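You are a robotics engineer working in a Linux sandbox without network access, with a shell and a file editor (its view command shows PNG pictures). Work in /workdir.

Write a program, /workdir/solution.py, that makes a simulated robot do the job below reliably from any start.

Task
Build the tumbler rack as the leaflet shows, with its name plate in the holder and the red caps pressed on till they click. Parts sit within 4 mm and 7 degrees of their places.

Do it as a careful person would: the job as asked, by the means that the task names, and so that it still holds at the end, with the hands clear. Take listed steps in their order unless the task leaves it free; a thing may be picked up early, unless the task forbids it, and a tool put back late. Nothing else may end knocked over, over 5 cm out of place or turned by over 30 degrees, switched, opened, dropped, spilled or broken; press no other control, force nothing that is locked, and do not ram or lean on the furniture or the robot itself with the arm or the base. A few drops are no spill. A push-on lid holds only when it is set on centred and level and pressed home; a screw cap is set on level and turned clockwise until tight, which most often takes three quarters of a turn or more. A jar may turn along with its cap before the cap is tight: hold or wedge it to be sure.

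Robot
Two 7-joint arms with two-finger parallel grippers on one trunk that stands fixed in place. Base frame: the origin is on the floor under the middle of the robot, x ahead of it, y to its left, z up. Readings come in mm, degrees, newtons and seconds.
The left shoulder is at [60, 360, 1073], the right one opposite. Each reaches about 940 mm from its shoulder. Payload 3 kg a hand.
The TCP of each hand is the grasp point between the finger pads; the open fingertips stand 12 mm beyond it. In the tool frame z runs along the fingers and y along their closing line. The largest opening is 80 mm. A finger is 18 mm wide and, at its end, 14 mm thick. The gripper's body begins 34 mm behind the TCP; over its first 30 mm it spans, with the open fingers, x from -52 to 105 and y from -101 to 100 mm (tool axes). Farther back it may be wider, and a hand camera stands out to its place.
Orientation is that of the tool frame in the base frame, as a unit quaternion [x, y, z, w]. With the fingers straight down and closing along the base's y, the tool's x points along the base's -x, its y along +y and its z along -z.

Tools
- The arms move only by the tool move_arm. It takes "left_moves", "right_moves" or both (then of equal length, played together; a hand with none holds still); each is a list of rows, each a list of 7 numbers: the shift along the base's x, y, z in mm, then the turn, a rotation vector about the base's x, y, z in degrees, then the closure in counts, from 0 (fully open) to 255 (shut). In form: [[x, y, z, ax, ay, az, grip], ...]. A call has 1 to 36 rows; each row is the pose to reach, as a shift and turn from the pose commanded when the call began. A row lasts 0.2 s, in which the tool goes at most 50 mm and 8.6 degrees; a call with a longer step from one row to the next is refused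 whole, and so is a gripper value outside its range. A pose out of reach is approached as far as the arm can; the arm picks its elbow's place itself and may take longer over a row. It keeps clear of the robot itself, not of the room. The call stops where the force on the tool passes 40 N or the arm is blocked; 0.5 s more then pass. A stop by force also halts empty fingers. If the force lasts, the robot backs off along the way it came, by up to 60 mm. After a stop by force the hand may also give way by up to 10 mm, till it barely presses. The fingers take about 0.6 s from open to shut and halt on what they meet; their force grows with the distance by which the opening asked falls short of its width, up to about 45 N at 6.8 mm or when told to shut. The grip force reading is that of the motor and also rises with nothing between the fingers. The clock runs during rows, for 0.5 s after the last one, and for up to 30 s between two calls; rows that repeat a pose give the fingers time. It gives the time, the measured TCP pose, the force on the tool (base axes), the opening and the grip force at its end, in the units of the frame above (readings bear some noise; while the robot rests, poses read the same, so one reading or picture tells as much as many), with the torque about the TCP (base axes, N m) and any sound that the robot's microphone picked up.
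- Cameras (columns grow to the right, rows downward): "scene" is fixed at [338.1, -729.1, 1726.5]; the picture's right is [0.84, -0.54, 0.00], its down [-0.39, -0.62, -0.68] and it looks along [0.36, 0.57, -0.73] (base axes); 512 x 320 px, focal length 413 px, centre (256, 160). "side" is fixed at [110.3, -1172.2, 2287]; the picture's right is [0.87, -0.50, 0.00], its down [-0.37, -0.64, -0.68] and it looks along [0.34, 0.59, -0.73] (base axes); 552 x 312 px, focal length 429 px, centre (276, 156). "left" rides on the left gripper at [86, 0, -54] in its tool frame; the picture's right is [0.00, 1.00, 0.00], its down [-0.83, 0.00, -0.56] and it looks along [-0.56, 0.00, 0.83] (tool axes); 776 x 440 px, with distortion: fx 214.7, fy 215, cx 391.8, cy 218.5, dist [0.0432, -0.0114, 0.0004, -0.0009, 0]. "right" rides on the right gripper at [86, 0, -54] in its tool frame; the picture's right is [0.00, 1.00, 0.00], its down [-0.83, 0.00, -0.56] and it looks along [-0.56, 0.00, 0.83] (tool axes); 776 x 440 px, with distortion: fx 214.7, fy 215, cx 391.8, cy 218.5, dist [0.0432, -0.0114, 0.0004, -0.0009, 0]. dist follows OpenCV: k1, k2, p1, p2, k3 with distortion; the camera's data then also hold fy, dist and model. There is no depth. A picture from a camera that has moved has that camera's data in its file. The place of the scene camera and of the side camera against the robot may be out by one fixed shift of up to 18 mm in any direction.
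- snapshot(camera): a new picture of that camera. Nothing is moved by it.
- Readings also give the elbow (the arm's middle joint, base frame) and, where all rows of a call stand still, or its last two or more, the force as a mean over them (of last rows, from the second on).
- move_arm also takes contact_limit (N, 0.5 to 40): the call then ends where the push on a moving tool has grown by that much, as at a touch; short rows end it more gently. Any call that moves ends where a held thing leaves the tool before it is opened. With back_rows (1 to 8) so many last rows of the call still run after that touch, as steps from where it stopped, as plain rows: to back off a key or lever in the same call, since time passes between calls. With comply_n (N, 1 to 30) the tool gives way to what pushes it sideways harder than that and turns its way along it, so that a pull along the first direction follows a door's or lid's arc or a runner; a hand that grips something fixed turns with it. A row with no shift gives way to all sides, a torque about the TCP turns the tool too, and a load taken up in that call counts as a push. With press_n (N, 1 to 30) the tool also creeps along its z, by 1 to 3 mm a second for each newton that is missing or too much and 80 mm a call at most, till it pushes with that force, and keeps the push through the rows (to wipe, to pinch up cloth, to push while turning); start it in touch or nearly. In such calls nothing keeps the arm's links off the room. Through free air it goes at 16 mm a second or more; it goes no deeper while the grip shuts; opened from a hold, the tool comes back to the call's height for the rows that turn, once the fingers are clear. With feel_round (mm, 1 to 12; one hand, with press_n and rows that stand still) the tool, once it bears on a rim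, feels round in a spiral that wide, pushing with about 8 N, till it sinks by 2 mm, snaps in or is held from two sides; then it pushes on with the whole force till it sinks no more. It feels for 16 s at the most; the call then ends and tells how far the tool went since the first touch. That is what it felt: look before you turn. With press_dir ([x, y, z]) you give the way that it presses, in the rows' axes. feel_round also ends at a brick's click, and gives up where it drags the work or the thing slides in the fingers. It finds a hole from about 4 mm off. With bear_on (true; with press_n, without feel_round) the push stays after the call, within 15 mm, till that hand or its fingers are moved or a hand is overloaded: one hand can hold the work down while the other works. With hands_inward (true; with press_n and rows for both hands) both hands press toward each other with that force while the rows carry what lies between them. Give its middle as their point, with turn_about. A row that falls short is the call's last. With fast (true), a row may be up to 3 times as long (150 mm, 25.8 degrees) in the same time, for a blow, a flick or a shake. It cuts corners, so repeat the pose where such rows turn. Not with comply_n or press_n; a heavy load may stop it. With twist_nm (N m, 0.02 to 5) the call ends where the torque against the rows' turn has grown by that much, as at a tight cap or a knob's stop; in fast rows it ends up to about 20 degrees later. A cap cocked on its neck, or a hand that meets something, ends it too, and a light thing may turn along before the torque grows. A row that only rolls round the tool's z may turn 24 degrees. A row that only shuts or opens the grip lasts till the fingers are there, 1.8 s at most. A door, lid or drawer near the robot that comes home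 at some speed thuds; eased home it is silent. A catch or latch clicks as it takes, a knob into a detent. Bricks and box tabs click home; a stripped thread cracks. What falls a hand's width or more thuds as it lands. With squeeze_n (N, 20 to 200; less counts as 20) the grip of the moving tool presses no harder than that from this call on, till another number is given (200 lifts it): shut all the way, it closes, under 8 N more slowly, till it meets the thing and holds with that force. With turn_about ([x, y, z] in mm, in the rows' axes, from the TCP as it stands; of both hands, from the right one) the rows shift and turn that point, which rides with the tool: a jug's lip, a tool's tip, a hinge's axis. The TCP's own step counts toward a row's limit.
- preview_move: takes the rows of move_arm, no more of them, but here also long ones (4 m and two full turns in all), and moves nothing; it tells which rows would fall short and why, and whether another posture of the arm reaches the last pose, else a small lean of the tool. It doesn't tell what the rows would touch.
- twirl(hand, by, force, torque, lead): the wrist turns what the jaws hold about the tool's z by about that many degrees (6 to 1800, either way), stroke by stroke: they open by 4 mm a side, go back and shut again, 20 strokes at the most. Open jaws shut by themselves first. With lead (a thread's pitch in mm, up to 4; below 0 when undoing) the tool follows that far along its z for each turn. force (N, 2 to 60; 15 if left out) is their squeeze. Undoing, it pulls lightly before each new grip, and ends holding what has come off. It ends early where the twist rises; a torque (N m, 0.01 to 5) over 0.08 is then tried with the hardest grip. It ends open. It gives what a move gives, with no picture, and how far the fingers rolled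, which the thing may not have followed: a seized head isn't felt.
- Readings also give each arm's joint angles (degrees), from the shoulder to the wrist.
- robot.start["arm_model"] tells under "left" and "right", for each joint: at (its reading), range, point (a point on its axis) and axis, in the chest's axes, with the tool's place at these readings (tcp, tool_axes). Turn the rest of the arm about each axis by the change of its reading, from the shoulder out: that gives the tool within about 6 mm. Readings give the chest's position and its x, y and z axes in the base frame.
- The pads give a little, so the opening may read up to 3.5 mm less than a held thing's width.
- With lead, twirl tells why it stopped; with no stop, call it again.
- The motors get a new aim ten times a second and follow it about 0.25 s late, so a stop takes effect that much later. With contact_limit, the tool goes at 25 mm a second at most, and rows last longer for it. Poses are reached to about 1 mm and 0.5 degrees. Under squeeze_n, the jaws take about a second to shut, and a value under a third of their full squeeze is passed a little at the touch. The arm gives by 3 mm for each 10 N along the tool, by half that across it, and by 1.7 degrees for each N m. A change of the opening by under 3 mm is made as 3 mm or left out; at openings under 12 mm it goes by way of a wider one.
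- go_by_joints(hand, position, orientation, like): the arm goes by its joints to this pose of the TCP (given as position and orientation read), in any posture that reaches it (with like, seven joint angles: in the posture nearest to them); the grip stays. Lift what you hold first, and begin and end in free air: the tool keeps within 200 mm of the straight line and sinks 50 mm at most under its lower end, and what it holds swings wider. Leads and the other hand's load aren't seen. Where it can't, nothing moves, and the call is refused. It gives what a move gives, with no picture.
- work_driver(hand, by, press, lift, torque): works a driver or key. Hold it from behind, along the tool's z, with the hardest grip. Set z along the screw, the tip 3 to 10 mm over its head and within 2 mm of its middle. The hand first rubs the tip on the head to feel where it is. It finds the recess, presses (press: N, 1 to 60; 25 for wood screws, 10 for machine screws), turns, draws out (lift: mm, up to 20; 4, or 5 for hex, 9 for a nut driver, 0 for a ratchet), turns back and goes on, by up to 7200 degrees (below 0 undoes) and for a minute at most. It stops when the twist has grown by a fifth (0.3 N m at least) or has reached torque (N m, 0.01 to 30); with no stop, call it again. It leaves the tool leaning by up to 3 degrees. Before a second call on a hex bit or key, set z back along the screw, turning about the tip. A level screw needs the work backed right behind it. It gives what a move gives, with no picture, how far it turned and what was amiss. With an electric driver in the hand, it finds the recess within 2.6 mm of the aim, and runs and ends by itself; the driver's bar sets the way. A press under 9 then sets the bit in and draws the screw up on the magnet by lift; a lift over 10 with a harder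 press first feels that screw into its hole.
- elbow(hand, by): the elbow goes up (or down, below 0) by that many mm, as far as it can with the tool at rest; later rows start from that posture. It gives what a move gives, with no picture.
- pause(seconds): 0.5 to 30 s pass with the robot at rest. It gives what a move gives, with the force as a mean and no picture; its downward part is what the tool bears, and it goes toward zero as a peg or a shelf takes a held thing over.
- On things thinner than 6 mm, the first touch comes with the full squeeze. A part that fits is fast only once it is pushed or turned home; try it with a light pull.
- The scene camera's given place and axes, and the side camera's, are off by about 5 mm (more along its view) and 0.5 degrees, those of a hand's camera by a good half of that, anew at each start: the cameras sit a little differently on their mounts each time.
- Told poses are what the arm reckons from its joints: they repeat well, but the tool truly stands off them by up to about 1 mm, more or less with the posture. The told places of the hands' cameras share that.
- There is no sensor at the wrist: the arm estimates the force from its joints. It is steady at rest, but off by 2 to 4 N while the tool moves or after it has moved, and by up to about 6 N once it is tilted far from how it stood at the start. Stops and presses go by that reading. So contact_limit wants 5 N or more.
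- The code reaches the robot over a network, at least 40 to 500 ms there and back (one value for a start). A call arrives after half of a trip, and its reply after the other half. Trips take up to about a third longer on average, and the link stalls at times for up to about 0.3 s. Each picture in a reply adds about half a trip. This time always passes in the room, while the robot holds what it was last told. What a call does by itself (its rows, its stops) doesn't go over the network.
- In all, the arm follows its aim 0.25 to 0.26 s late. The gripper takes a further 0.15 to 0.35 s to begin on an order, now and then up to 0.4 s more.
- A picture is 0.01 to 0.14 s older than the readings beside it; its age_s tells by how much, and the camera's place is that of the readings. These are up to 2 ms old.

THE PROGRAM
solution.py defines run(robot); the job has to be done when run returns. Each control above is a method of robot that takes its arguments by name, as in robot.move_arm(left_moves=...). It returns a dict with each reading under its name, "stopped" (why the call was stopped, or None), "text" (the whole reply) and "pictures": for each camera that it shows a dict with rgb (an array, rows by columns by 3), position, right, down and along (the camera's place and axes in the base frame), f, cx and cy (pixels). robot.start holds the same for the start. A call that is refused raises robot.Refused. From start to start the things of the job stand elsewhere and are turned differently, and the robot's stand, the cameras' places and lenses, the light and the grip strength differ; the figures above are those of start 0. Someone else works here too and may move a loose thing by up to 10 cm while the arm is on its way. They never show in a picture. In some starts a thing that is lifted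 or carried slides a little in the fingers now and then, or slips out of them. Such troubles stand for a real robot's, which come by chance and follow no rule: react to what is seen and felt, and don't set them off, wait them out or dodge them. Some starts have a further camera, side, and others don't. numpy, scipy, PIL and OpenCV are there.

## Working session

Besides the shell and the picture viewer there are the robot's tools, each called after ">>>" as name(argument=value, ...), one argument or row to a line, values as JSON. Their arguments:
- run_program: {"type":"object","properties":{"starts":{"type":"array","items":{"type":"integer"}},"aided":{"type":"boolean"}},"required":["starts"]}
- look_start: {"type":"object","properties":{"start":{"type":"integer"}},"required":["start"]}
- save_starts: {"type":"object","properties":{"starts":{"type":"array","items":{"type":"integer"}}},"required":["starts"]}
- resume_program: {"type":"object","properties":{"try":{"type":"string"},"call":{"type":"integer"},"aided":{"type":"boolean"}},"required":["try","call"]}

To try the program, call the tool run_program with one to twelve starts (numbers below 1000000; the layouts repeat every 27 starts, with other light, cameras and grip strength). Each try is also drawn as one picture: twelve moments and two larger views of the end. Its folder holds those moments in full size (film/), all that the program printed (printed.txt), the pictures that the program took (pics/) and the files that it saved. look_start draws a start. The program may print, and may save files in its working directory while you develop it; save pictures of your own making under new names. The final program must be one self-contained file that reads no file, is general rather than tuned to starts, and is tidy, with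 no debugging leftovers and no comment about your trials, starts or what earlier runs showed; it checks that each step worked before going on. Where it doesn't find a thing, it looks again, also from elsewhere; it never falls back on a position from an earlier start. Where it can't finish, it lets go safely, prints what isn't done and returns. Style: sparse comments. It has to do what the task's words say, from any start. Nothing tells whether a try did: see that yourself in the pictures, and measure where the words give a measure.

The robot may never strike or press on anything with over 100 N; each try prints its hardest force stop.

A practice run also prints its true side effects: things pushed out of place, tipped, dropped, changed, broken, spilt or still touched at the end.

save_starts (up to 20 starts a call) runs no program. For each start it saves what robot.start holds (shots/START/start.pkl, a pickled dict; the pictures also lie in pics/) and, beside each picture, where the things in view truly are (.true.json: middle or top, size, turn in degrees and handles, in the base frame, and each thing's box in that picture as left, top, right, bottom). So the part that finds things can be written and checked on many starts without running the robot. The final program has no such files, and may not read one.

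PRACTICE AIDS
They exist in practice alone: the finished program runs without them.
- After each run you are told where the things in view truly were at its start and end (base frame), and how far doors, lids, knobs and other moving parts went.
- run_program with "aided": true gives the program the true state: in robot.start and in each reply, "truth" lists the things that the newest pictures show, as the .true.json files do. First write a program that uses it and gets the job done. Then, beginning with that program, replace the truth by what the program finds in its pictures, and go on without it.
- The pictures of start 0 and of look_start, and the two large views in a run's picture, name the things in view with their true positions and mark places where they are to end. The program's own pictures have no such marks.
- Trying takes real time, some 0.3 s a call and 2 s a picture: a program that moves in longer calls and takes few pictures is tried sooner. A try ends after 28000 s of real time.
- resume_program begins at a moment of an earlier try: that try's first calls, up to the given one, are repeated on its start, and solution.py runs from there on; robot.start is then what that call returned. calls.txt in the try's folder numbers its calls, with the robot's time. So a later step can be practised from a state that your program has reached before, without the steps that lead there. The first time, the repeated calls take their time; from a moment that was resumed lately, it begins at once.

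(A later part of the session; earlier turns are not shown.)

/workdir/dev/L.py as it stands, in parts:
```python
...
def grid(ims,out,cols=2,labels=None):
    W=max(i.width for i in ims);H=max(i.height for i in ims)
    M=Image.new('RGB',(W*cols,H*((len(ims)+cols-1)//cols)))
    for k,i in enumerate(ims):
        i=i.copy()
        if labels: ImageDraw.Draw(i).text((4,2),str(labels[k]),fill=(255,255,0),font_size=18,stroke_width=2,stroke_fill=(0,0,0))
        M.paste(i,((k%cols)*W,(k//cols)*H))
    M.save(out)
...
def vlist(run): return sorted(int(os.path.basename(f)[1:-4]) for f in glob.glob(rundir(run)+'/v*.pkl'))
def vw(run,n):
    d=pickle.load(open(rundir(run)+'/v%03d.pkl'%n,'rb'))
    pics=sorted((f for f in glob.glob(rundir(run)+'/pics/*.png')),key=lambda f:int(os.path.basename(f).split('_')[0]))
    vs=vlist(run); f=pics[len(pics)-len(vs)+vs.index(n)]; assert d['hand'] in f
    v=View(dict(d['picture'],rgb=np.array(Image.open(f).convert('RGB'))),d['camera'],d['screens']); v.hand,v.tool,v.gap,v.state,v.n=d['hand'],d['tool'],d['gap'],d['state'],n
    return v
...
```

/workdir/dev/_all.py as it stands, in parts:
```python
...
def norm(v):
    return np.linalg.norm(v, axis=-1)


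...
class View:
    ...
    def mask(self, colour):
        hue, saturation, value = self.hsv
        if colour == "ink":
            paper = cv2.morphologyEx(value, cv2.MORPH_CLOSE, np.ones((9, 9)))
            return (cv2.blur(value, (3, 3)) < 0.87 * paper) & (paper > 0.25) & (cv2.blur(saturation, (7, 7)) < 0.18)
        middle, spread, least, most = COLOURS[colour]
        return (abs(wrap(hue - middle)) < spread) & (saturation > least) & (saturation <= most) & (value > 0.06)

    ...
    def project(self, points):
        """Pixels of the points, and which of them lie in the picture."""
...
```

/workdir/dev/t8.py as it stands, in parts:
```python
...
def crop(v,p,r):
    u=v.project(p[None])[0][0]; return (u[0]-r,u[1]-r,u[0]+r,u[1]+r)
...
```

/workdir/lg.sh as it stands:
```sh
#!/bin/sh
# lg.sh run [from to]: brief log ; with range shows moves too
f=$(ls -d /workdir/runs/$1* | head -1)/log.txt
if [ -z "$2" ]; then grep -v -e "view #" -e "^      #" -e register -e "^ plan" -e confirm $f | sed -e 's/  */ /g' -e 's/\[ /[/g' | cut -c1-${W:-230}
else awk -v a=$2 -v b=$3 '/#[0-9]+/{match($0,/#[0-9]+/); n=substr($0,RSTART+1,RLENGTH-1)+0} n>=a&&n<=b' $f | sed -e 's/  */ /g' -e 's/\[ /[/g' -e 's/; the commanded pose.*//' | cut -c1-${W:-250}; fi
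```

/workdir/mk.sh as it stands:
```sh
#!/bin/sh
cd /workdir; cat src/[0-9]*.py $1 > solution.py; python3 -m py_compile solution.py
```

>>> run_program(
  starts=[2,4,8,9,11,14,16,18],
)

```text
start 2: the program ran to its end; ended at 1002 s after 412 calls; force stops 0; side effects: none; picture: runs/028_start2/film.png
truly, at the start (base frame, mm): rack floor middle [776.0, 39.0, 752.0], turned -92.0 degrees; corner post middle [865.0, -192.0, 803.0], turned -90.0 degrees; corner post middle [943.0, -341.0, 793.0], turned 19.0 degrees; corner post middle [936.0, -420.0, 793.0], turned -22.0 degrees; corner post middle [790.0, -445.0, 793.0], turned -80.0 degrees; rack wall middle [793.0, 451.0, 788.0], turned -5.0 degrees; rack wall middle [790.0, 420.0, 788.0], turned -5.0 degrees; rack wall middle [787.0, 389.0, 788.0], turned -5.0 degrees; rack wall middle [785.0, 358.0, 788.0], turned -5.0 degrees; lower divider middle [782.0, 327.0, 787.0], turned -5.0 degrees; upper divider middle [777.0, 265.0, 787.0], turned -5.0 degrees; lower divider middle [779.0, 296.0, 787.0], turned -5.0 degrees; upper divider middle [774.0, 234.0, 787.0], turned -5.0 degrees; name plate middle [685.0, -285.0, 773.0], turned -90.0 degrees; post cap middle [762.0, -194.0, 755.0], turned 39.0 degrees; post cap middle [830.0, -289.0, 755.0], turned 33.0 degrees
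truly, at the end (base frame, mm): rack floor middle [691.0, 7.0, 752.0], turned -89.0 degrees; corner post middle [815.0, 127.0, 800.0], turned -89.0 degrees; corner post middle [583.0, -115.0, 800.0], turned 1.0 degrees; corner post middle [579.0, 123.0, 800.0], turned 1.0 degrees; corner post middle [819.0, -109.0, 800.0], turned -89.0 degrees; rack wall middle [587.0, 13.0, 844.0], turned -88.0 degrees; rack wall middle [817.0, 10.0, 804.0], turned -89.0 degrees; rack wall middle [702.0, -112.0, 804.0], turned 2.0 degrees; rack wall middle [696.0, 125.0, 804.0], turned 1.0 degrees; lower divider middle [782.0, 326.0, 787.0], turned -6.0 degrees; upper divider middle [777.0, 265.0, 787.0], turned -5.0 degrees; lower divider middle [780.0, 295.0, 787.0], turned -5.0 degrees; upper divider middle [774.0, 234.0, 787.0], turned -5.0 degrees; name plate middle [557.0, 5.0, 771.0], turned -89.0 degrees; post cap middle [710.0, -162.0, 755.0], turned 25.0 degrees; post cap middle [826.0, -261.0, 755.0], turned 37.0 degrees
Setback: the corner post slipped out.
Setback: the rack wall slipped out.
Setback: the rack wall slipped out.
Setback: the rack wall is no longer where it was.
Setback: the rack wall slipped out.
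Setback: no way is found to bring the next rack wall to its place.
Setback: no way is found to bring the next rack wall to its place.
Setback: no way is found to bring the next rack wall to its place.
Giving up: too many tries have failed.
Not fitted: 1 x rack wall, 2 x lower divider, 2 x upper divider, 4 x post cap

start 4: the program ran to its end; ended at 708 s after 246 calls; force stops 0; side effects: none; picture: runs/028_start4/film.png
truly, at the start (base frame, mm): rack floor middle [774.0, 77.0, 752.0], turned -87.0 degrees; corner post middle [842.0, -173.0, 801.0], turned -155.0 degrees; corner post middle [882.0, -391.0, 793.0], turned 93.0 degrees; corner post middle [785.0, -171.0, 801.0], turned -25.0 degrees; corner post middle [842.0, -331.0, 801.0], turned -3.0 degrees; rack wall middle [775.0, 493.0, 788.0], turned 0.0 degrees; rack wall middle [775.0, 462.0, 788.0], turned 0.0 degrees; rack wall middle [775.0, 431.0, 788.0], turned 0.0 degrees; rack wall middle [775.0, 400.0, 788.0], turned 0.0 degrees; lower divider middle [775.0, 369.0, 787.0], turned 0.0 degrees; upper divider middle [775.0, 307.0, 787.0], turned 0.0 degrees; lower divider middle [775.0, 338.0, 787.0], turned 0.0 degrees; upper divider middle [775.0, 276.0, 787.0], turned 0.0 degrees; name plate middle [700.0, -226.0, 773.0], turned -90.0 degrees; post cap middle [819.0, -112.0, 755.0], turned -59.0 degrees; post cap middle [928.0, -298.0, 755.0], turned 167.0 degrees
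truly, at the end (base frame, mm): rack floor middle [697.0, 56.0, 752.0], turned -88.0 degrees; corner post middle [761.0, -99.0, 762.0], turned 96.0 degrees; corner post middle [583.0, 171.0, 800.0], turned 92.0 degrees; corner post middle [819.0, 178.0, 800.0], turned 2.0 degrees; corner post middle [826.0, -57.0, 800.0], turned -88.0 degrees; rack wall middle [775.0, 493.0, 788.0], turned 0.0 degrees; rack wall middle [775.0, 462.0, 788.0], turned 0.0 degrees; rack wall middle [775.0, 431.0, 788.0], turned 0.0 degrees; rack wall middle [775.0, 400.0, 788.0], turned 0.0 degrees; lower divider middle [775.0, 369.0, 787.0], turned 0.0 degrees; upper divider middle [775.0, 307.0, 787.0], turned 0.0 degrees; lower divider middle [775.0, 338.0, 787.0], turned 0.0 degrees; upper divider middle [775.0, 276.0, 787.0], turned 0.0 degrees; name plate middle [562.0, 52.0, 771.0], turned -88.0 degrees; post cap middle [824.0, -117.0, 755.0], turned -57.0 degrees; post cap middle [928.0, -298.0, 755.0], turned 167.0 degrees
Setback: the corner post slipped out.
Setback: the corner post slipped out.
Setback: no way is found to bring the next corner post to its place.
Setback: no way is found to bring the next corner post to its place.
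Setback: no way is found to bring the next corner post to its place.
Giving up: too many tries have failed.
Not fitted: 1 x corner post, 4 x rack wall, 2 x lower divider, 2 x upper divider, 4 x post cap

start 8: the program ran to its end; ended at 1269 s after 467 calls; force stops 1, the hardest at 40 N; side effects: none; picture: runs/028_start8/film.png
truly, at the start (base frame, mm): rack floor middle [775.0, -41.0, 752.0], turned -86.0 degrees; corner post middle [865.0, -242.0, 803.0], turned -90.0 degrees; corner post middle [907.0, -494.0, 793.0], turned 97.0 degrees; corner post middle [820.0, -421.0, 801.0], turned -90.0 degrees; corner post middle [784.0, -482.0, 793.0], turned -115.0 degrees; rack wall middle [765.0, 409.0, 788.0], turned 0.0 degrees; rack wall middle [765.0, 378.0, 788.0], turned 0.0 degrees; rack wall middle [765.0, 347.0, 788.0], turned 0.0 degrees; rack wall middle [765.0, 316.0, 788.0], turned 0.0 degrees; lower divider middle [765.0, 285.0, 787.0], turned 0.0 degrees; upper divider middle [764.0, 223.0, 787.0], turned 0.0 degrees; lower divider middle [765.0, 254.0, 787.0], turned 0.0 degrees; upper divider middle [764.0, 192.0, 787.0], turned 0.0 degrees; name plate middle [685.0, -335.0, 773.0], turned -90.0 degrees; post cap middle [775.0, -242.0, 755.0], turned -90.0 degrees; post cap middle [775.0, -304.0, 755.0], turned -90.0 degrees
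truly, at the end (base frame, mm): rack floor middle [697.0, -3.0, 752.0], turned -89.0 degrees; corner post middle [821.0, 116.0, 800.0], turned -89.0 degrees; corner post middle [587.0, -122.0, 800.0], turned -88.0 degrees; corner post middle [823.0, -120.0, 800.0], turned -89.0 degrees; corner post middle [585.0, 114.0, 800.0], turned 179.0 degrees; rack wall middle [585.0, -4.0, 804.0], turned -89.0 degrees; rack wall middle [705.0, -121.0, 804.0], turned 0.0 degrees; rack wall middle [647.0, 148.0, 764.0], turned -41.0 degrees; rack wall middle [822.0, -1.0, 804.0], turned -90.0 degrees; lower divider middle [765.0, 286.0, 787.0], turned 0.0 degrees; upper divider middle [765.0, 224.0, 787.0], turned 0.0 degrees; lower divider middle [765.0, 255.0, 787.0], turned 0.0 degrees; upper divider middle [770.0, 193.0, 787.0], turned -1.0 degrees; name plate middle [562.0, -4.0, 771.0], turned -90.0 degrees; post cap middle [775.0, -242.0, 755.0], turned -90.0 degrees; post cap middle [775.0, -304.0, 755.0], turned -90.0 degrees
Setback: the corner post slipped out.
Setback: the corner post is no longer where it was.
Setback: the rack wall slipped out.
Setback: the fingers missed the rack wall.
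Setback: the rack wall is no longer where it was.
Setback: the fingers missed the rack wall.
Setback: the rack wall is no longer where it was.
Setback: no way is found to bring the next rack wall to its place.
Setback: no way is found to bring the next rack wall to its place.
Setback: no way is found to bring the next rack wall to its place.
Giving up: too many tries have failed.
Not fitted: 1 x rack wall, 2 x lower divider, 2 x upper divider, 4 x post cap

start 9: the program ran to its end; ended at 271 s after 99 calls; force stops 0; side effects: none; picture: runs/028_start9/film.png
truly, at the start (base frame, mm): rack floor middle [771.0, 14.0, 752.0], turned -94.0 degrees; corner post middle [872.0, -196.0, 803.0], turned -92.0 degrees; corner post middle [808.0, -353.0, 801.0], turned -104.0 degrees; corner post middle [918.0, -402.0, 801.0], turned 92.0 degrees; corner post middle [864.0, -382.0, 803.0], turned -92.0 degrees; rack wall middle [774.0, 457.0, 788.0], turned -3.0 degrees; rack wall middle [773.0, 426.0, 788.0], turned -3.0 degrees; rack wall middle [771.0, 395.0, 788.0], turned -3.0 degrees; rack wall middle [769.0, 364.0, 788.0], turned -3.0 degrees; lower divider middle [767.0, 333.0, 787.0], turned -3.0 degrees; upper divider middle [764.0, 272.0, 787.0], turned -3.0 degrees; lower divider middle [766.0, 303.0, 787.0], turned -3.0 degrees; upper divider middle [762.0, 241.0, 787.0], turned -3.0 degrees; name plate middle [688.0, -281.0, 773.0], turned -92.0 degrees; post cap middle [768.0, -231.0, 755.0], turned 157.0 degrees; post cap middle [908.0, -323.0, 755.0], turned 87.0 degrees
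truly, at the end (base frame, mm): rack floor middle [701.0, 3.0, 752.0], turned -90.0 degrees; corner post middle [872.0, -196.0, 803.0], turned -92.0 degrees; corner post middle [808.0, -353.0, 801.0], turned -104.0 degrees; corner post middle [918.0, -402.0, 801.0], turned 92.0 degrees; corner post middle [864.0, -382.0, 803.0], turned -92.0 degrees; rack wall middle [774.0, 457.0, 788.0], turned -3.0 degrees; rack wall middle [773.0, 426.0, 788.0], turned -3.0 degrees; rack wall middle [771.0, 395.0, 788.0], turned -3.0 degrees; rack wall middle [769.0, 364.0, 788.0], turned -3.0 degrees; lower divider middle [767.0, 333.0, 787.0], turned -3.0 degrees; upper divider middle [764.0, 272.0, 787.0], turned -3.0 degrees; lower divider middle [766.0, 303.0, 787.0], turned -3.0 degrees; upper divider middle [762.0, 241.0, 787.0], turned -3.0 degrees; name plate middle [657.0, -208.0, 773.0], turned -91.0 degrees; post cap middle [768.0, -231.0, 755.0], turned 157.0 degrees; post cap middle [908.0, -323.0, 755.0], turned 87.0 degrees
Setback: the name plate slipped out.
Setback: no way is found to bring the next name plate to its place.
Setback: no way is found to bring the next name plate to its place.
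Setback: no way is found to bring the next name plate to its place.
Giving up: too many tries have failed.
Not fitted: 1 x name plate, 4 x corner post, 4 x rack wall, 2 x lower divider, 2 x upper divider, 4 x post cap

start 11: the program ran to its end; ended at 428 s after 152 calls; force stops 0; side effects: none; picture: runs/028_start11/film.png
truly, at the start (base frame, mm): rack floor middle [776.0, 27.0, 752.0], turned 10.0 degrees; corner post middle [865.0, -192.0, 803.0], turned -90.0 degrees; corner post middle [942.0, -339.0, 793.0], turned -175.0 degrees; corner post middle [865.0, -316.0, 803.0], turned -90.0 degrees; corner post middle [865.0, -378.0, 803.0], turned -90.0 degrees; rack wall middle [778.0, 457.0, 788.0], turned -4.0 degrees; rack wall middle [776.0, 426.0, 788.0], turned -4.0 degrees; rack wall middle [774.0, 395.0, 788.0], turned -4.0 degrees; rack wall middle [772.0, 364.0, 788.0], turned -4.0 degrees; lower divider middle [770.0, 334.0, 787.0], turned -4.0 degrees; upper divider middle [766.0, 272.0, 787.0], turned -4.0 degrees; lower divider middle [768.0, 303.0, 787.0], turned -4.0 degrees; upper divider middle [764.0, 241.0, 787.0], turned -4.0 degrees; name plate middle [685.0, -285.0, 773.0], turned -90.0 degrees; post cap middle [794.0, -175.0, 755.0], turned -53.0 degrees; post cap middle [775.0, -254.0, 755.0], turned -90.0 degrees
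truly, at the end (base frame, mm): rack floor middle [681.0, 4.0, 752.0], turned 6.0 degrees; corner post middle [864.0, -192.0, 803.0], turned -90.0 degrees; corner post middle [942.0, -339.0, 793.0], turned -175.0 degrees; corner post middle [864.0, -316.0, 803.0], turned -90.0 degrees; corner post middle [864.0, -378.0, 803.0], turned -90.0 degrees; rack wall middle [778.0, 457.0, 788.0], turned -4.0 degrees; rack wall middle [776.0, 426.0, 788.0], turned -4.0 degrees; rack wall middle [774.0, 395.0, 788.0], turned -4.0 degrees; rack wall middle [772.0, 364.0, 788.0], turned -4.0 degrees; lower divider middle [770.0, 334.0, 787.0], turned -4.0 degrees; upper divider middle [766.0, 272.0, 787.0], turned -4.0 degrees; lower divider middle [768.0, 303.0, 787.0], turned -4.0 degrees; upper divider middle [764.0, 241.0, 787.0], turned -4.0 degrees; name plate middle [725.0, -192.0, 778.0], turned 175.0 degrees; post cap middle [793.0, -175.0, 755.0], turned -52.0 degrees; post cap middle [774.0, -254.0, 755.0], turned -90.0 degrees
Setback: the name plate slipped out.
Setback: no way is found to bring the next name plate to its place.
Setback: no way is found to bring the next name plate to its place.
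Setback: no way is found to bring the next name plate to its place.
Giving up: too many tries have failed.
Not fitted: 1 x name plate, 4 x corner post, 4 x rack wall, 2 x lower divider, 2 x upper divider, 4 x post cap

start 14: the program ran to its end; ended at 764 s after 347 calls; force stops 0; side effects: none; picture: runs/028_start14/film.png
truly, at the start (base frame, mm): rack floor middle [773.0, 45.0, 752.0], turned -84.0 degrees; corner post middle [781.0, -187.0, 801.0], turned -163.0 degrees; corner post middle [941.0, -399.0, 793.0], turned -123.0 degrees; corner post middle [845.0, -443.0, 793.0], turned 96.0 degrees; corner post middle [940.0, -304.0, 793.0], turned 95.0 degrees; rack wall middle [765.0, 456.0, 788.0], turned -1.0 degrees; rack wall middle [764.0, 425.0, 788.0], turned -1.0 degrees; rack wall middle [764.0, 394.0, 788.0], turned -1.0 degrees; rack wall middle [763.0, 363.0, 788.0], turned -1.0 degrees; lower divider middle [763.0, 332.0, 787.0], turned -1.0 degrees; upper divider middle [762.0, 270.0, 787.0], turned -1.0 degrees; lower divider middle [762.0, 301.0, 787.0], turned -1.0 degrees; upper divider middle [761.0, 239.0, 787.0], turned -1.0 degrees; name plate middle [685.0, -285.0, 773.0], turned -90.0 degrees; post cap middle [768.0, -445.0, 747.0], turned 10.0 degrees; post cap middle [815.0, -265.0, 755.0], turned -175.0 degrees
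truly, at the end (base frame, mm): rack floor middle [689.0, 2.0, 752.0], turned -87.0 degrees; corner post middle [809.0, 125.0, 800.0], turned -178.0 degrees; corner post middle [584.0, -121.0, 800.0], turned 3.0 degrees; corner post middle [819.0, -111.0, 800.0], turned -176.0 degrees; corner post middle [573.0, 115.0, 800.0], turned 92.0 degrees; rack wall middle [578.0, -4.0, 804.0], turned -87.0 degrees; rack wall middle [691.0, 120.0, 804.0], turned 3.0 degrees; rack wall middle [701.0, -116.0, 804.0], turned 2.0 degrees; rack wall middle [814.0, 7.0, 804.0], turned -88.0 degrees; lower divider middle [667.0, 233.0, 768.0], turned -34.0 degrees; upper divider middle [800.0, 277.0, 787.0], turned 0.0 degrees; lower divider middle [735.0, 5.0, 803.0], turned -88.0 degrees; upper divider middle [827.0, 248.0, 787.0], turned -4.0 degrees; name plate middle [554.0, -5.0, 771.0], turned -87.0 degrees; post cap middle [768.0, -445.0, 747.0], turned 10.0 degrees; post cap middle [815.0, -265.0, 755.0], turned -175.0 degrees
Setback: the lower divider slipped out.
Setback: the fingers missed the lower divider.
Setback: the lower divider is no longer where it was.
Setback: no way is found to bring the next lower divider to its place.
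Setback: no way is found to bring the next lower divider to its place.
Setback: no way is found to bring the next lower divider to its place.
Giving up: too many tries have failed.
Not fitted: 1 x lower divider, 2 x upper divider, 4 x post cap

start 16: the program ran to its end; ended at 880 s after 416 calls; force stops 0; side effects: none; picture: runs/028_start16/film.png
truly, at the start (base frame, mm): rack floor middle [771.0, 23.0, 752.0], turned -90.0 degrees; corner post middle [897.0, -439.0, 793.0], turned -80.0 degrees; corner post middle [788.0, -308.0, 801.0], turned -30.0 degrees; corner post middle [954.0, -358.0, 793.0], turned 89.0 degrees; corner post middle [865.0, -378.0, 803.0], turned -90.0 degrees; rack wall middle [775.0, 443.0, 788.0], turned 0.0 degrees; rack wall middle [775.0, 412.0, 788.0], turned 0.0 degrees; rack wall middle [775.0, 381.0, 788.0], turned 0.0 degrees; rack wall middle [775.0, 350.0, 788.0], turned 0.0 degrees; lower divider middle [775.0, 319.0, 787.0], turned 0.0 degrees; upper divider middle [775.0, 257.0, 787.0], turned 0.0 degrees; lower divider middle [775.0, 288.0, 787.0], turned 0.0 degrees; upper divider middle [775.0, 226.0, 787.0], turned 0.0 degrees; name plate middle [685.0, -285.0, 773.0], turned -90.0 degrees; post cap middle [765.0, -428.0, 752.0], turned -85.0 degrees; post cap middle [836.0, -437.0, 747.0], turned 65.0 degrees
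truly, at the end (base frame, mm): rack floor middle [697.0, 3.0, 752.0], turned -91.0 degrees; corner post middle [588.0, 123.0, 800.0], turned -91.0 degrees; corner post middle [824.0, 119.0, 800.0], turned -1.0 degrees; corner post middle [584.0, -114.0, 800.0], turned 179.0 degrees; corner post middle [820.0, -117.0, 800.0], turned -91.0 degrees; rack wall middle [586.0, 5.0, 804.0], turned -91.0 degrees; rack wall middle [702.0, -116.0, 804.0], turned -1.0 degrees; rack wall middle [706.0, 121.0, 804.0], turned -1.0 degrees; rack wall middle [822.0, 0.0, 804.0], turned -91.0 degrees; lower divider middle [743.0, 2.0, 803.0], turned -91.0 degrees; upper divider middle [775.0, 257.0, 787.0], turned 0.0 degrees; lower divider middle [650.0, 5.0, 806.0], turned -96.0 degrees; upper divider middle [775.0, 226.0, 787.0], turned 0.0 degrees; name plate middle [562.0, 5.0, 771.0], turned 89.0 degrees; post cap middle [765.0, -428.0, 752.0], turned -85.0 degrees; post cap middle [836.0, -437.0, 747.0], turned 65.0 degrees
Setback: the name plate slipped out.
Setback: no way is found to bring the next name plate to its place.
Setback: no way is found to bring the next name plate to its place.
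Setback: the corner post slipped out.
Setback: the lower divider slipped out.
Setback: an arm was stopped.
Setback: the fingers missed the lower divider.
Setback: the lower divider is no longer where it was.
Setback: the lower divider slipped out.
Setback: an arm was stopped.
Setback: an arm was stopped.
Giving up: too many tries have failed.
Not fitted: 1 x lower divider, 2 x upper divider, 4 x post cap

start 18: the program ran to its end; ended at 618 s after 377 calls; force stops 0; side effects: gr low0 is still touched; picture: runs/028_start18/film.png
truly, at the start (base frame, mm): rack floor middle [720.0, -19.0, 752.0], turned 78.0 degrees; corner post middle [921.0, -369.0, 801.0], turned 171.0 degrees; corner post middle [820.0, -263.0, 801.0], turned 118.0 degrees; corner post middle [770.0, -213.0, 801.0], turned 22.0 degrees; corner post middle [826.0, -422.0, 801.0], turned 113.0 degrees; rack wall middle [790.0, 413.0, 788.0], turned -5.0 degrees; rack wall middle [787.0, 382.0, 788.0], turned -5.0 degrees; rack wall middle [785.0, 351.0, 788.0], turned -5.0 degrees; rack wall middle [782.0, 320.0, 788.0], turned -5.0 degrees; lower divider middle [779.0, 289.0, 787.0], turned -5.0 degrees; upper divider middle [774.0, 227.0, 787.0], turned -5.0 degrees; lower divider middle [777.0, 258.0, 787.0], turned -5.0 degrees; upper divider middle [771.0, 196.0, 787.0], turned -5.0 degrees; name plate middle [685.0, -335.0, 773.0], turned -90.0 degrees; post cap middle [913.0, -445.0, 755.0], turned -78.0 degrees; post cap middle [782.0, -362.0, 755.0], turned 2.0 degrees
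truly, at the end (base frame, mm): rack floor middle [681.0, -5.0, 752.0], turned 85.0 degrees; corner post middle [566.0, 123.0, 800.0], turned 176.0 degrees; corner post middle [783.0, -131.0, 800.0], turned 85.0 degrees; corner post middle [801.0, 105.0, 800.0], turned -5.0 degrees; corner post middle [547.0, -112.0, 800.0], turned -5.0 degrees; rack wall middle [557.0, 5.0, 804.0], turned -95.0 degrees; rack wall middle [684.0, 114.0, 804.0], turned -4.0 degrees; rack wall middle [666.0, -121.0, 804.0], turned -5.0 degrees; rack wall middle [792.0, -14.0, 804.0], turned -94.0 degrees; lower divider middle [681.0, 320.0, 799.0], turned -10.0 degrees; upper divider middle [774.0, 227.0, 787.0], turned -5.0 degrees; lower divider middle [713.0, -8.0, 803.0], turned -94.0 degrees; upper divider middle [772.0, 197.0, 787.0], turned -5.0 degrees; name plate middle [816.0, -15.0, 771.0], turned -95.0 degrees; post cap middle [913.0, -445.0, 755.0], turned -78.0 degrees; post cap middle [782.0, -362.0, 755.0], turned 3.0 degrees
Setback: the corner post slipped out.
Setback: the rack wall slipped out.
Setback: the rack wall slipped out.
Setback: the lower divider slipped out.
Setback: the lower divider slipped out.
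Setback: a move was refused (-38 is not a number from 0 to 255).
Setback: a move was refused (-38 is not a number from 0 to 255).
Setback: a move was refused (-38 is not a number from 0 to 255).
Giving up: too many tries have failed.
Not fitted: 1 x lower divider, 2 x upper divider, 4 x post cap
```

```bash
cd /workdir; ./mk.sh; cat > lb.sh <<'E'
#!/bin/sh
W=320 ./lg.sh $1 | awk '/DROP/{f=1} f' | grep -v -e "^ mat" -e still -e unwound -e "slipped out" -e "^ seated" -e "^ inspect" -e "^ lowered" -e "^ held" | awk '!/^ not/ || $(NF-3)>0.42' | sed -e 's/np.float64//g' -e 's/ [0-9]* s real//' -e 's/ to \[[^]]*\] yaw [-0-9.]* tilt [-0-9.]* seat/ seat/' | awk '/^MARK/{m=$2; next} {print m, $0}' | cut -c1-${W2:-200}
E
chmod +x lb.sh; for s in 9 11; do echo == $s; ./lb.sh 028_start$s; done; echo == 16;  ./lb.sh 028_start16 | head -14
```

```text
== 9
 DROP ('name plate', 1) 2 14 [646.2 -184.2 784.8] yaw 88.4 tilt 0.3
30 SETBACK no way is found to bring the next name plate to its place 
58  not name plate [590.3 13.5 737.7] yaw -89.7 tilt 93.7 0.74 159 0.50 0
58  found name plate [590.6 10.1 739.3] yaw -89.8 tilt 90.4 0.62 307 0.50 0
58 SETBACK no way is found to bring the next name plate to its place 
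68 SETBACK no way is found to bring the next name plate to its place 
== 11
 DROP ('name plate', 1) 2 13 [709. -230.2 777. ] yaw 59.8 tilt 0.3
58  not name plate [589.5 -99.4 745.8] yaw 89.9 tilt 99.9 0.71 84 0.50 0
58  not name plate [682.5 -286.5 745.7] yaw 90.2 tilt 11.7 0.48 111 0.50 0
58  not name plate [682.5 -286.5 745.7] yaw 90.2 tilt 11.7 0.48 111 0.50 0
58  not name plate [590. -83.7 739.3] yaw 90.0 tilt 93.0 0.76 375 0.50 0
58  not name plate [590. -97.6 741.2] yaw -89.9 tilt 94.9 0.74 379 0.50 0
58  not name plate [682.5 -286.5 745.7] yaw 90.2 tilt 11.7 0.48 111 0.50 0
58  not name plate [589.9 -84. 740.5] yaw -89.9 tilt 94.4 0.74 479 0.50 0
58  not name plate [590. -100.2 738.5] yaw -90.0 tilt 92.1 0.72 580 0.50 0
58  not name plate [590. -96.6 740.4] yaw 90.1 tilt 94.1 0.73 501 0.50 0
58 SETBACK no way is found to bring the next name plate to its place 
89  not name plate [589.8 -60.2 742.7] yaw -88.5 tilt 93.4 0.80 99 0.50 0
89  not name plate [590.2 -99.6 742.4] yaw -90.0 tilt 93.8 0.77 114 0.50 0
89  not name plate [590.2 -81.3 741.8] yaw -89.6 tilt 92.9 0.81 103 0.50 0
89  not name plate [689.4 -291.7 748.4] yaw 89.9 tilt 0.2 0.52 120 0.50 0
89  not name plate [590. -88.9 739.1] yaw -90.0 tilt 91.8 0.72 198 0.50 0
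89  not name plate [589.9 -93.9 739.5] yaw 90.1 tilt 92.6 0.74 223 0.50 0
89  not name plate [814.8 -529.2 741.8] yaw -90.1 tilt 90.1 0.54 423 0.50 0
89  not name plate [689.4 -291.7 748.4] yaw 89.9 tilt 0.2 0.52 120 0.50 0
89  not name plate [590.1 -100.2 740.2] yaw -90.2 tilt 93.6 0.70 422 0.50 0
89  not name plate [589.9 -96.5 743.3] yaw -90.0 tilt 97.5 0.70 382 0.50 0
89  not name plate [689.4 -291.7 748.4] yaw 89.9 tilt 0.2 0.52 120 0.50 0
89  not name plate [589.9 -103.2 741.4] yaw -90.1 tilt 95.6 0.70 646 0.50 0
89 SETBACK no way is found to bring the next name plate to its place 
120  not name plate [589.6 -84.8 744.6] yaw -89.8 tilt 98.8 0.78 105 0.50 0
120  not name plate [687.1 -288.5 748. ] yaw 90.0 tilt 0.0 0.50 114 0.50 0
120  not name plate [589.6 -90.3 743.9] yaw -89.8 tilt 98.4 0.76 202 0.50 0
120  not name plate [589.6 -91.9 744.2] yaw -89.8 tilt 98.6 0.76 219 0.50 0
120  not name plate [589.7 -91.1 742.6] yaw 90.2 tilt 96.7 0.73 189 0.50 0
120  not name plate [687.1 -288.5 748. ] yaw 90.0 tilt 0.0 0.50 114 0.50 0
120  not name plate [687.1 -288.5 748. ] yaw 90.0 tilt 0.0 0.50 114 0.50 0
120 SETBACK no way is found to bring the next name plate to its place 
== 16
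 DROP ('corner post', 4) 3 18 [797.5 -176.3 784.8] yaw -111.4 tilt 1.2
124  found corner post [798. -185.4 748.5] yaw 158.2 tilt 0.0 0.88 469 1.00 0
124 PLAN corner post right 207.27 from [798. -185.4 748.5] yaw 158.2 tilt 0.0 seat grasp [0. 0. 82.] (39.6, 61.6) [20. -46. 0. 23.] [35. -36. 0. 44.] 147.94 9.66
147 PLAN corner post right 201.88 from [865. -378.8 750.1] yaw 179.8 tilt 0.1 seat grasp [0. 0. 82.] (28, 50) [0. -20. 0. -0.] [-0. -20. 0. -1.] 62.85 69.25
164 PLAN corner post right 207.67 from [896.8 -440. 740.5] yaw -170.1 tilt 0.1 seat grasp [0. 0. 82.] (28, 40) [3. -20. 0. 10.] [-0. -20. 0. -1.] 24.78 135.89
181 PLAN corner post right 204.25 from [954. -358.8 740.3] yaw -91.0 tilt 0.1 seat grasp [0. 0. 82.] (28, 50) [-1. -50. 0. -1.] [50. -1. 0. 89.] 15.73 263.22
198 PLAN rack wall left 211.71 from [775.3 349.8 748.7] yaw -0.1 tilt 0.1 seat grasp [-60. 0. 71.] ((6.0), 16) [-0. -20. 0. -0.] [-20. 0. 0. -91.] 209.40 6.84
221 PLAN rack wall left 205.22 from [775.2 411.9 748.5] yaw 0.0 tilt 0.1 seat grasp [-18. 0. 69.] ((6.0), 16) [0. -0. 0. 0.] [-0. -0. 0. -1.] 106.38 21.45
243 PLAN rack wall left 200.94 from [775.2 381.4 748.5] yaw 0.0 tilt 0.4 seat grasp [0. 0. 69.] ((6.0), 16) [0. -0. 0. 0.] [-0. -0. 0. -1.] 89.96 117.53
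265 PLAN rack wall left 201.24 from [775.3 443. 748.3] yaw -0.0 tilt 0.1 seat grasp [0. 0. 69.] ((6.0), 16) [0. -0. 0. -0.] [-0. 0. 0. -91.] 85.67 171.63
287 PLAN lower divider left 204.46 from [775.3 318.6 748. ] yaw -0.1 tilt 0.2 seat grasp [0. 0. 68.] ((5.0), 16) [-0. 0. 0. -0.] [-0. 0. 0. -91.] 88.47 34.63
309 PLAN lower divider left 204.10 from [775.3 287.9 748.1] yaw -0.1 tilt 0.1 seat grasp [0. 0. 68.] ((5.0), 16) [0. 0. -0. -0.] [-0. 0. 0. -91.] 85.77 103.86
309 DROP ('lower divider', 1) 7 14 [693.9 76.7 860.1] yaw -76.6 tilt 0.2
321  found lower divider [713.6 103.5 846.2] yaw -67.1 tilt 90.3 0.84 788 0.96 0
```

```bash
cd /workdir/dev; cat t29.py t38.py
```

```text
from L import *
run=sys.argv[1]; pt=np.array([float(x) for x in sys.argv[2].split(',')]); R=float(sys.argv[3]); ims=[]; ns=[int(a) for a in sys.argv[4:]]
for n in ns:
    v=vw(run,n); (u,w),ok=v.project(pt); r=R*215/norm(v.eye-pt)*1.3
    im=Image.fromarray(v.picture['rgb']).crop([int(u-r),int(w-r),int(u+r),int(w+r)]).resize((400,400),Image.BICUBIC).rotate(180); ims.append(im)
grid(ims,'/workdir/v/a.png',3,ns)
from L import *
run,sh,first,k,at=sys.argv[1],eval(sys.argv[2]),int(sys.argv[3]),int(sys.argv[4]),eval(sys.argv[5])
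ns=[n for n in vlist(run) if n>=first]; vs=[vw(run,n) for n in ns[:k]]; sc=mkscene(vs[0].state)
space = apply(sc.corner, lattice((0, 0, 0), (470, 1120, 170), 5.0).reshape(-1, 3)); space = space[norm(space[:, :2] - at) < 230]
same=join(p.boxes for p in sc.parts() if p.shape is sh); screens=sc.screens()
ims=[evidence(v,sh.colour,sc.floor,same,screens) for v in vs]
best=None
for g in likely_poses(sh,vs,ims,space,sc.level):
    print('--')
    for p in g: print(apply(p,sh.middle).round(),p[:3,0],p[:3,2],'room %.0f'%clearance(placed(p,sh.boxes),sc.obstacles()),'col %.2f'%coloured(sh,p,vs,screens))
    if g: best=g[0]
out=[]
for v,e in zip(vs,ims):
    out.append(draw(v,[(sh,best)] if best is not None else [],0.8)); out.append(Image.fromarray(np.uint8(np.clip((e[...,0]+1.5)*100,0,255))).rotate(180).resize(out[-1].size))
grid(out[:6],'../v/a.png',2)
```

```bash
cd /workdir/dev; python - <<'E'
from L import *
ims=[];lab=[]
for run,pt,first in (('028_start9',(657,-208,773),30),('028_start11',(725,-192,778),58)):
    pt=np.array(pt,float)
    for n in [n for n in vlist(run) if n>first][:4]:
        v=vw(run,n); (u,w),ok=v.project(pt); r=70*215/norm(v.eye-pt)*1.3; c=[int(u-r),int(w-r),int(u+r),int(w+r)]
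        ims.append(Image.fromarray(v.picture['rgb']).crop(c).resize((260,260),Image.BICUBIC).rotate(180)); lab.append(n)
        ims.append(Image.fromarray(np.uint8(v.mask('ink'))*255).convert('RGB').crop(c).resize((260,260)).rotate(180)); lab.append('')
grid(ims,'../v/a.png',4,lab)
E
cd ..; W=200 ./lg.sh 028_start16 | sed -n '/slipped/,/DROP/p' | grep -v -e "^ mat" | cut -c1-150 | head -30
```

```text
SETBACK the name plate slipped out 
MARK 32 202 s real
 not name plate [690.8 -296.7 752.4] yaw 80.3 tilt 36.9 0.47 216 0.50 0
 not name plate [590.2 5.7 742.5] yaw -89.4 tilt 90.2 0.79 184 0.50 0
 not name plate [590.2 5.6 742.6] yaw -89.4 tilt 90.2 0.79 184 0.50 0
 not name plate [590.2 10.1 742.4] yaw -89.4 tilt 90.2 0.78 183 0.50 0
 not name plate [687.3 -291.9 731.9] yaw 91.2 tilt 6.4 0.38 179 0.50 0
 not name plate [590.6 10.5 739.9] yaw -89.6 tilt 94.3 0.80 246 0.50 0
 not name plate [590.5 10.5 740.1] yaw -89.6 tilt 94.5 0.80 237 0.50 0
 not name plate [687.3 -291.9 731.9] yaw 91.2 tilt 6.4 0.38 179 0.50 0
 not name plate [681.2 -286.5 745.8] yaw 90.4 tilt 14.7 0.48 111 0.50 0
SETBACK no way is found to bring the next name plate to its place 
MARK 62 392 s real
 not name plate [691.7 -298.7 747.1] yaw 78.2 tilt 36.9 0.50 199 0.50 0
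 not name plate [589.7 6. 742.5] yaw -90.2 tilt 90.2 0.72 196 0.50 0
 not name plate [589.8 9.8 742.5] yaw -90.2 tilt 90.2 0.72 203 0.50 0
 not name plate [688.8 -290.5 726.5] yaw 90.0 tilt 7.0 0.47 187 0.50 0
 found name plate [590.8 10.8 739.3] yaw -90.2 tilt 90.4 0.68 273 0.50 0
SETBACK no way is found to bring the next name plate to its place 
MARK 73 479 s real
 not name plate [694.9 -299.3 753.1] yaw 79.8 tilt 43.0 0.59 130 0.50 0
 not name plate [626.9 -290.2 741.4] yaw -90.0 tilt 29.8 0.57 152 0.50 0
 found name plate [630.7 -171.2 798. ] yaw 87.8 tilt 179.8 0.87 314 0.50 0
PLAN name plate right 218.82 from [630.7 -171.2 798. ] yaw 87.8 tilt 179.8 to [693.1 -217.4 1021.5] yaw -85.8 tilt 70.1 HANDOVER grasp [14.8 -0. 7.4] 
 still 0.88 slid 0.88
 held 0.88 [78.8 90.9] 132 [-0.4 -0. 0.2 -0. -2. -0. ] [1. 0.5 0.9 0.2 0.8 0.3] [0.1 -0.1 0.3 -0.1 0.1 -0.4]
 still 0.85 slid 0.86
 held 0.85 [82.7 88.1] 167 [-0.3 0.2 0.2 -0.1 -1.9 -0. ] [0.4 0.3 0.4 0.2 0.6 0.3] [-0.1 -0. 0. 0.1 0.1 -0. ]
 lowered [0.2 -0.6 0.5 -0.1 0. -0.3]
 seated 0.97 free 0.98 [-0.1 0.2 -1. -0.7 -0. -0.3]
```

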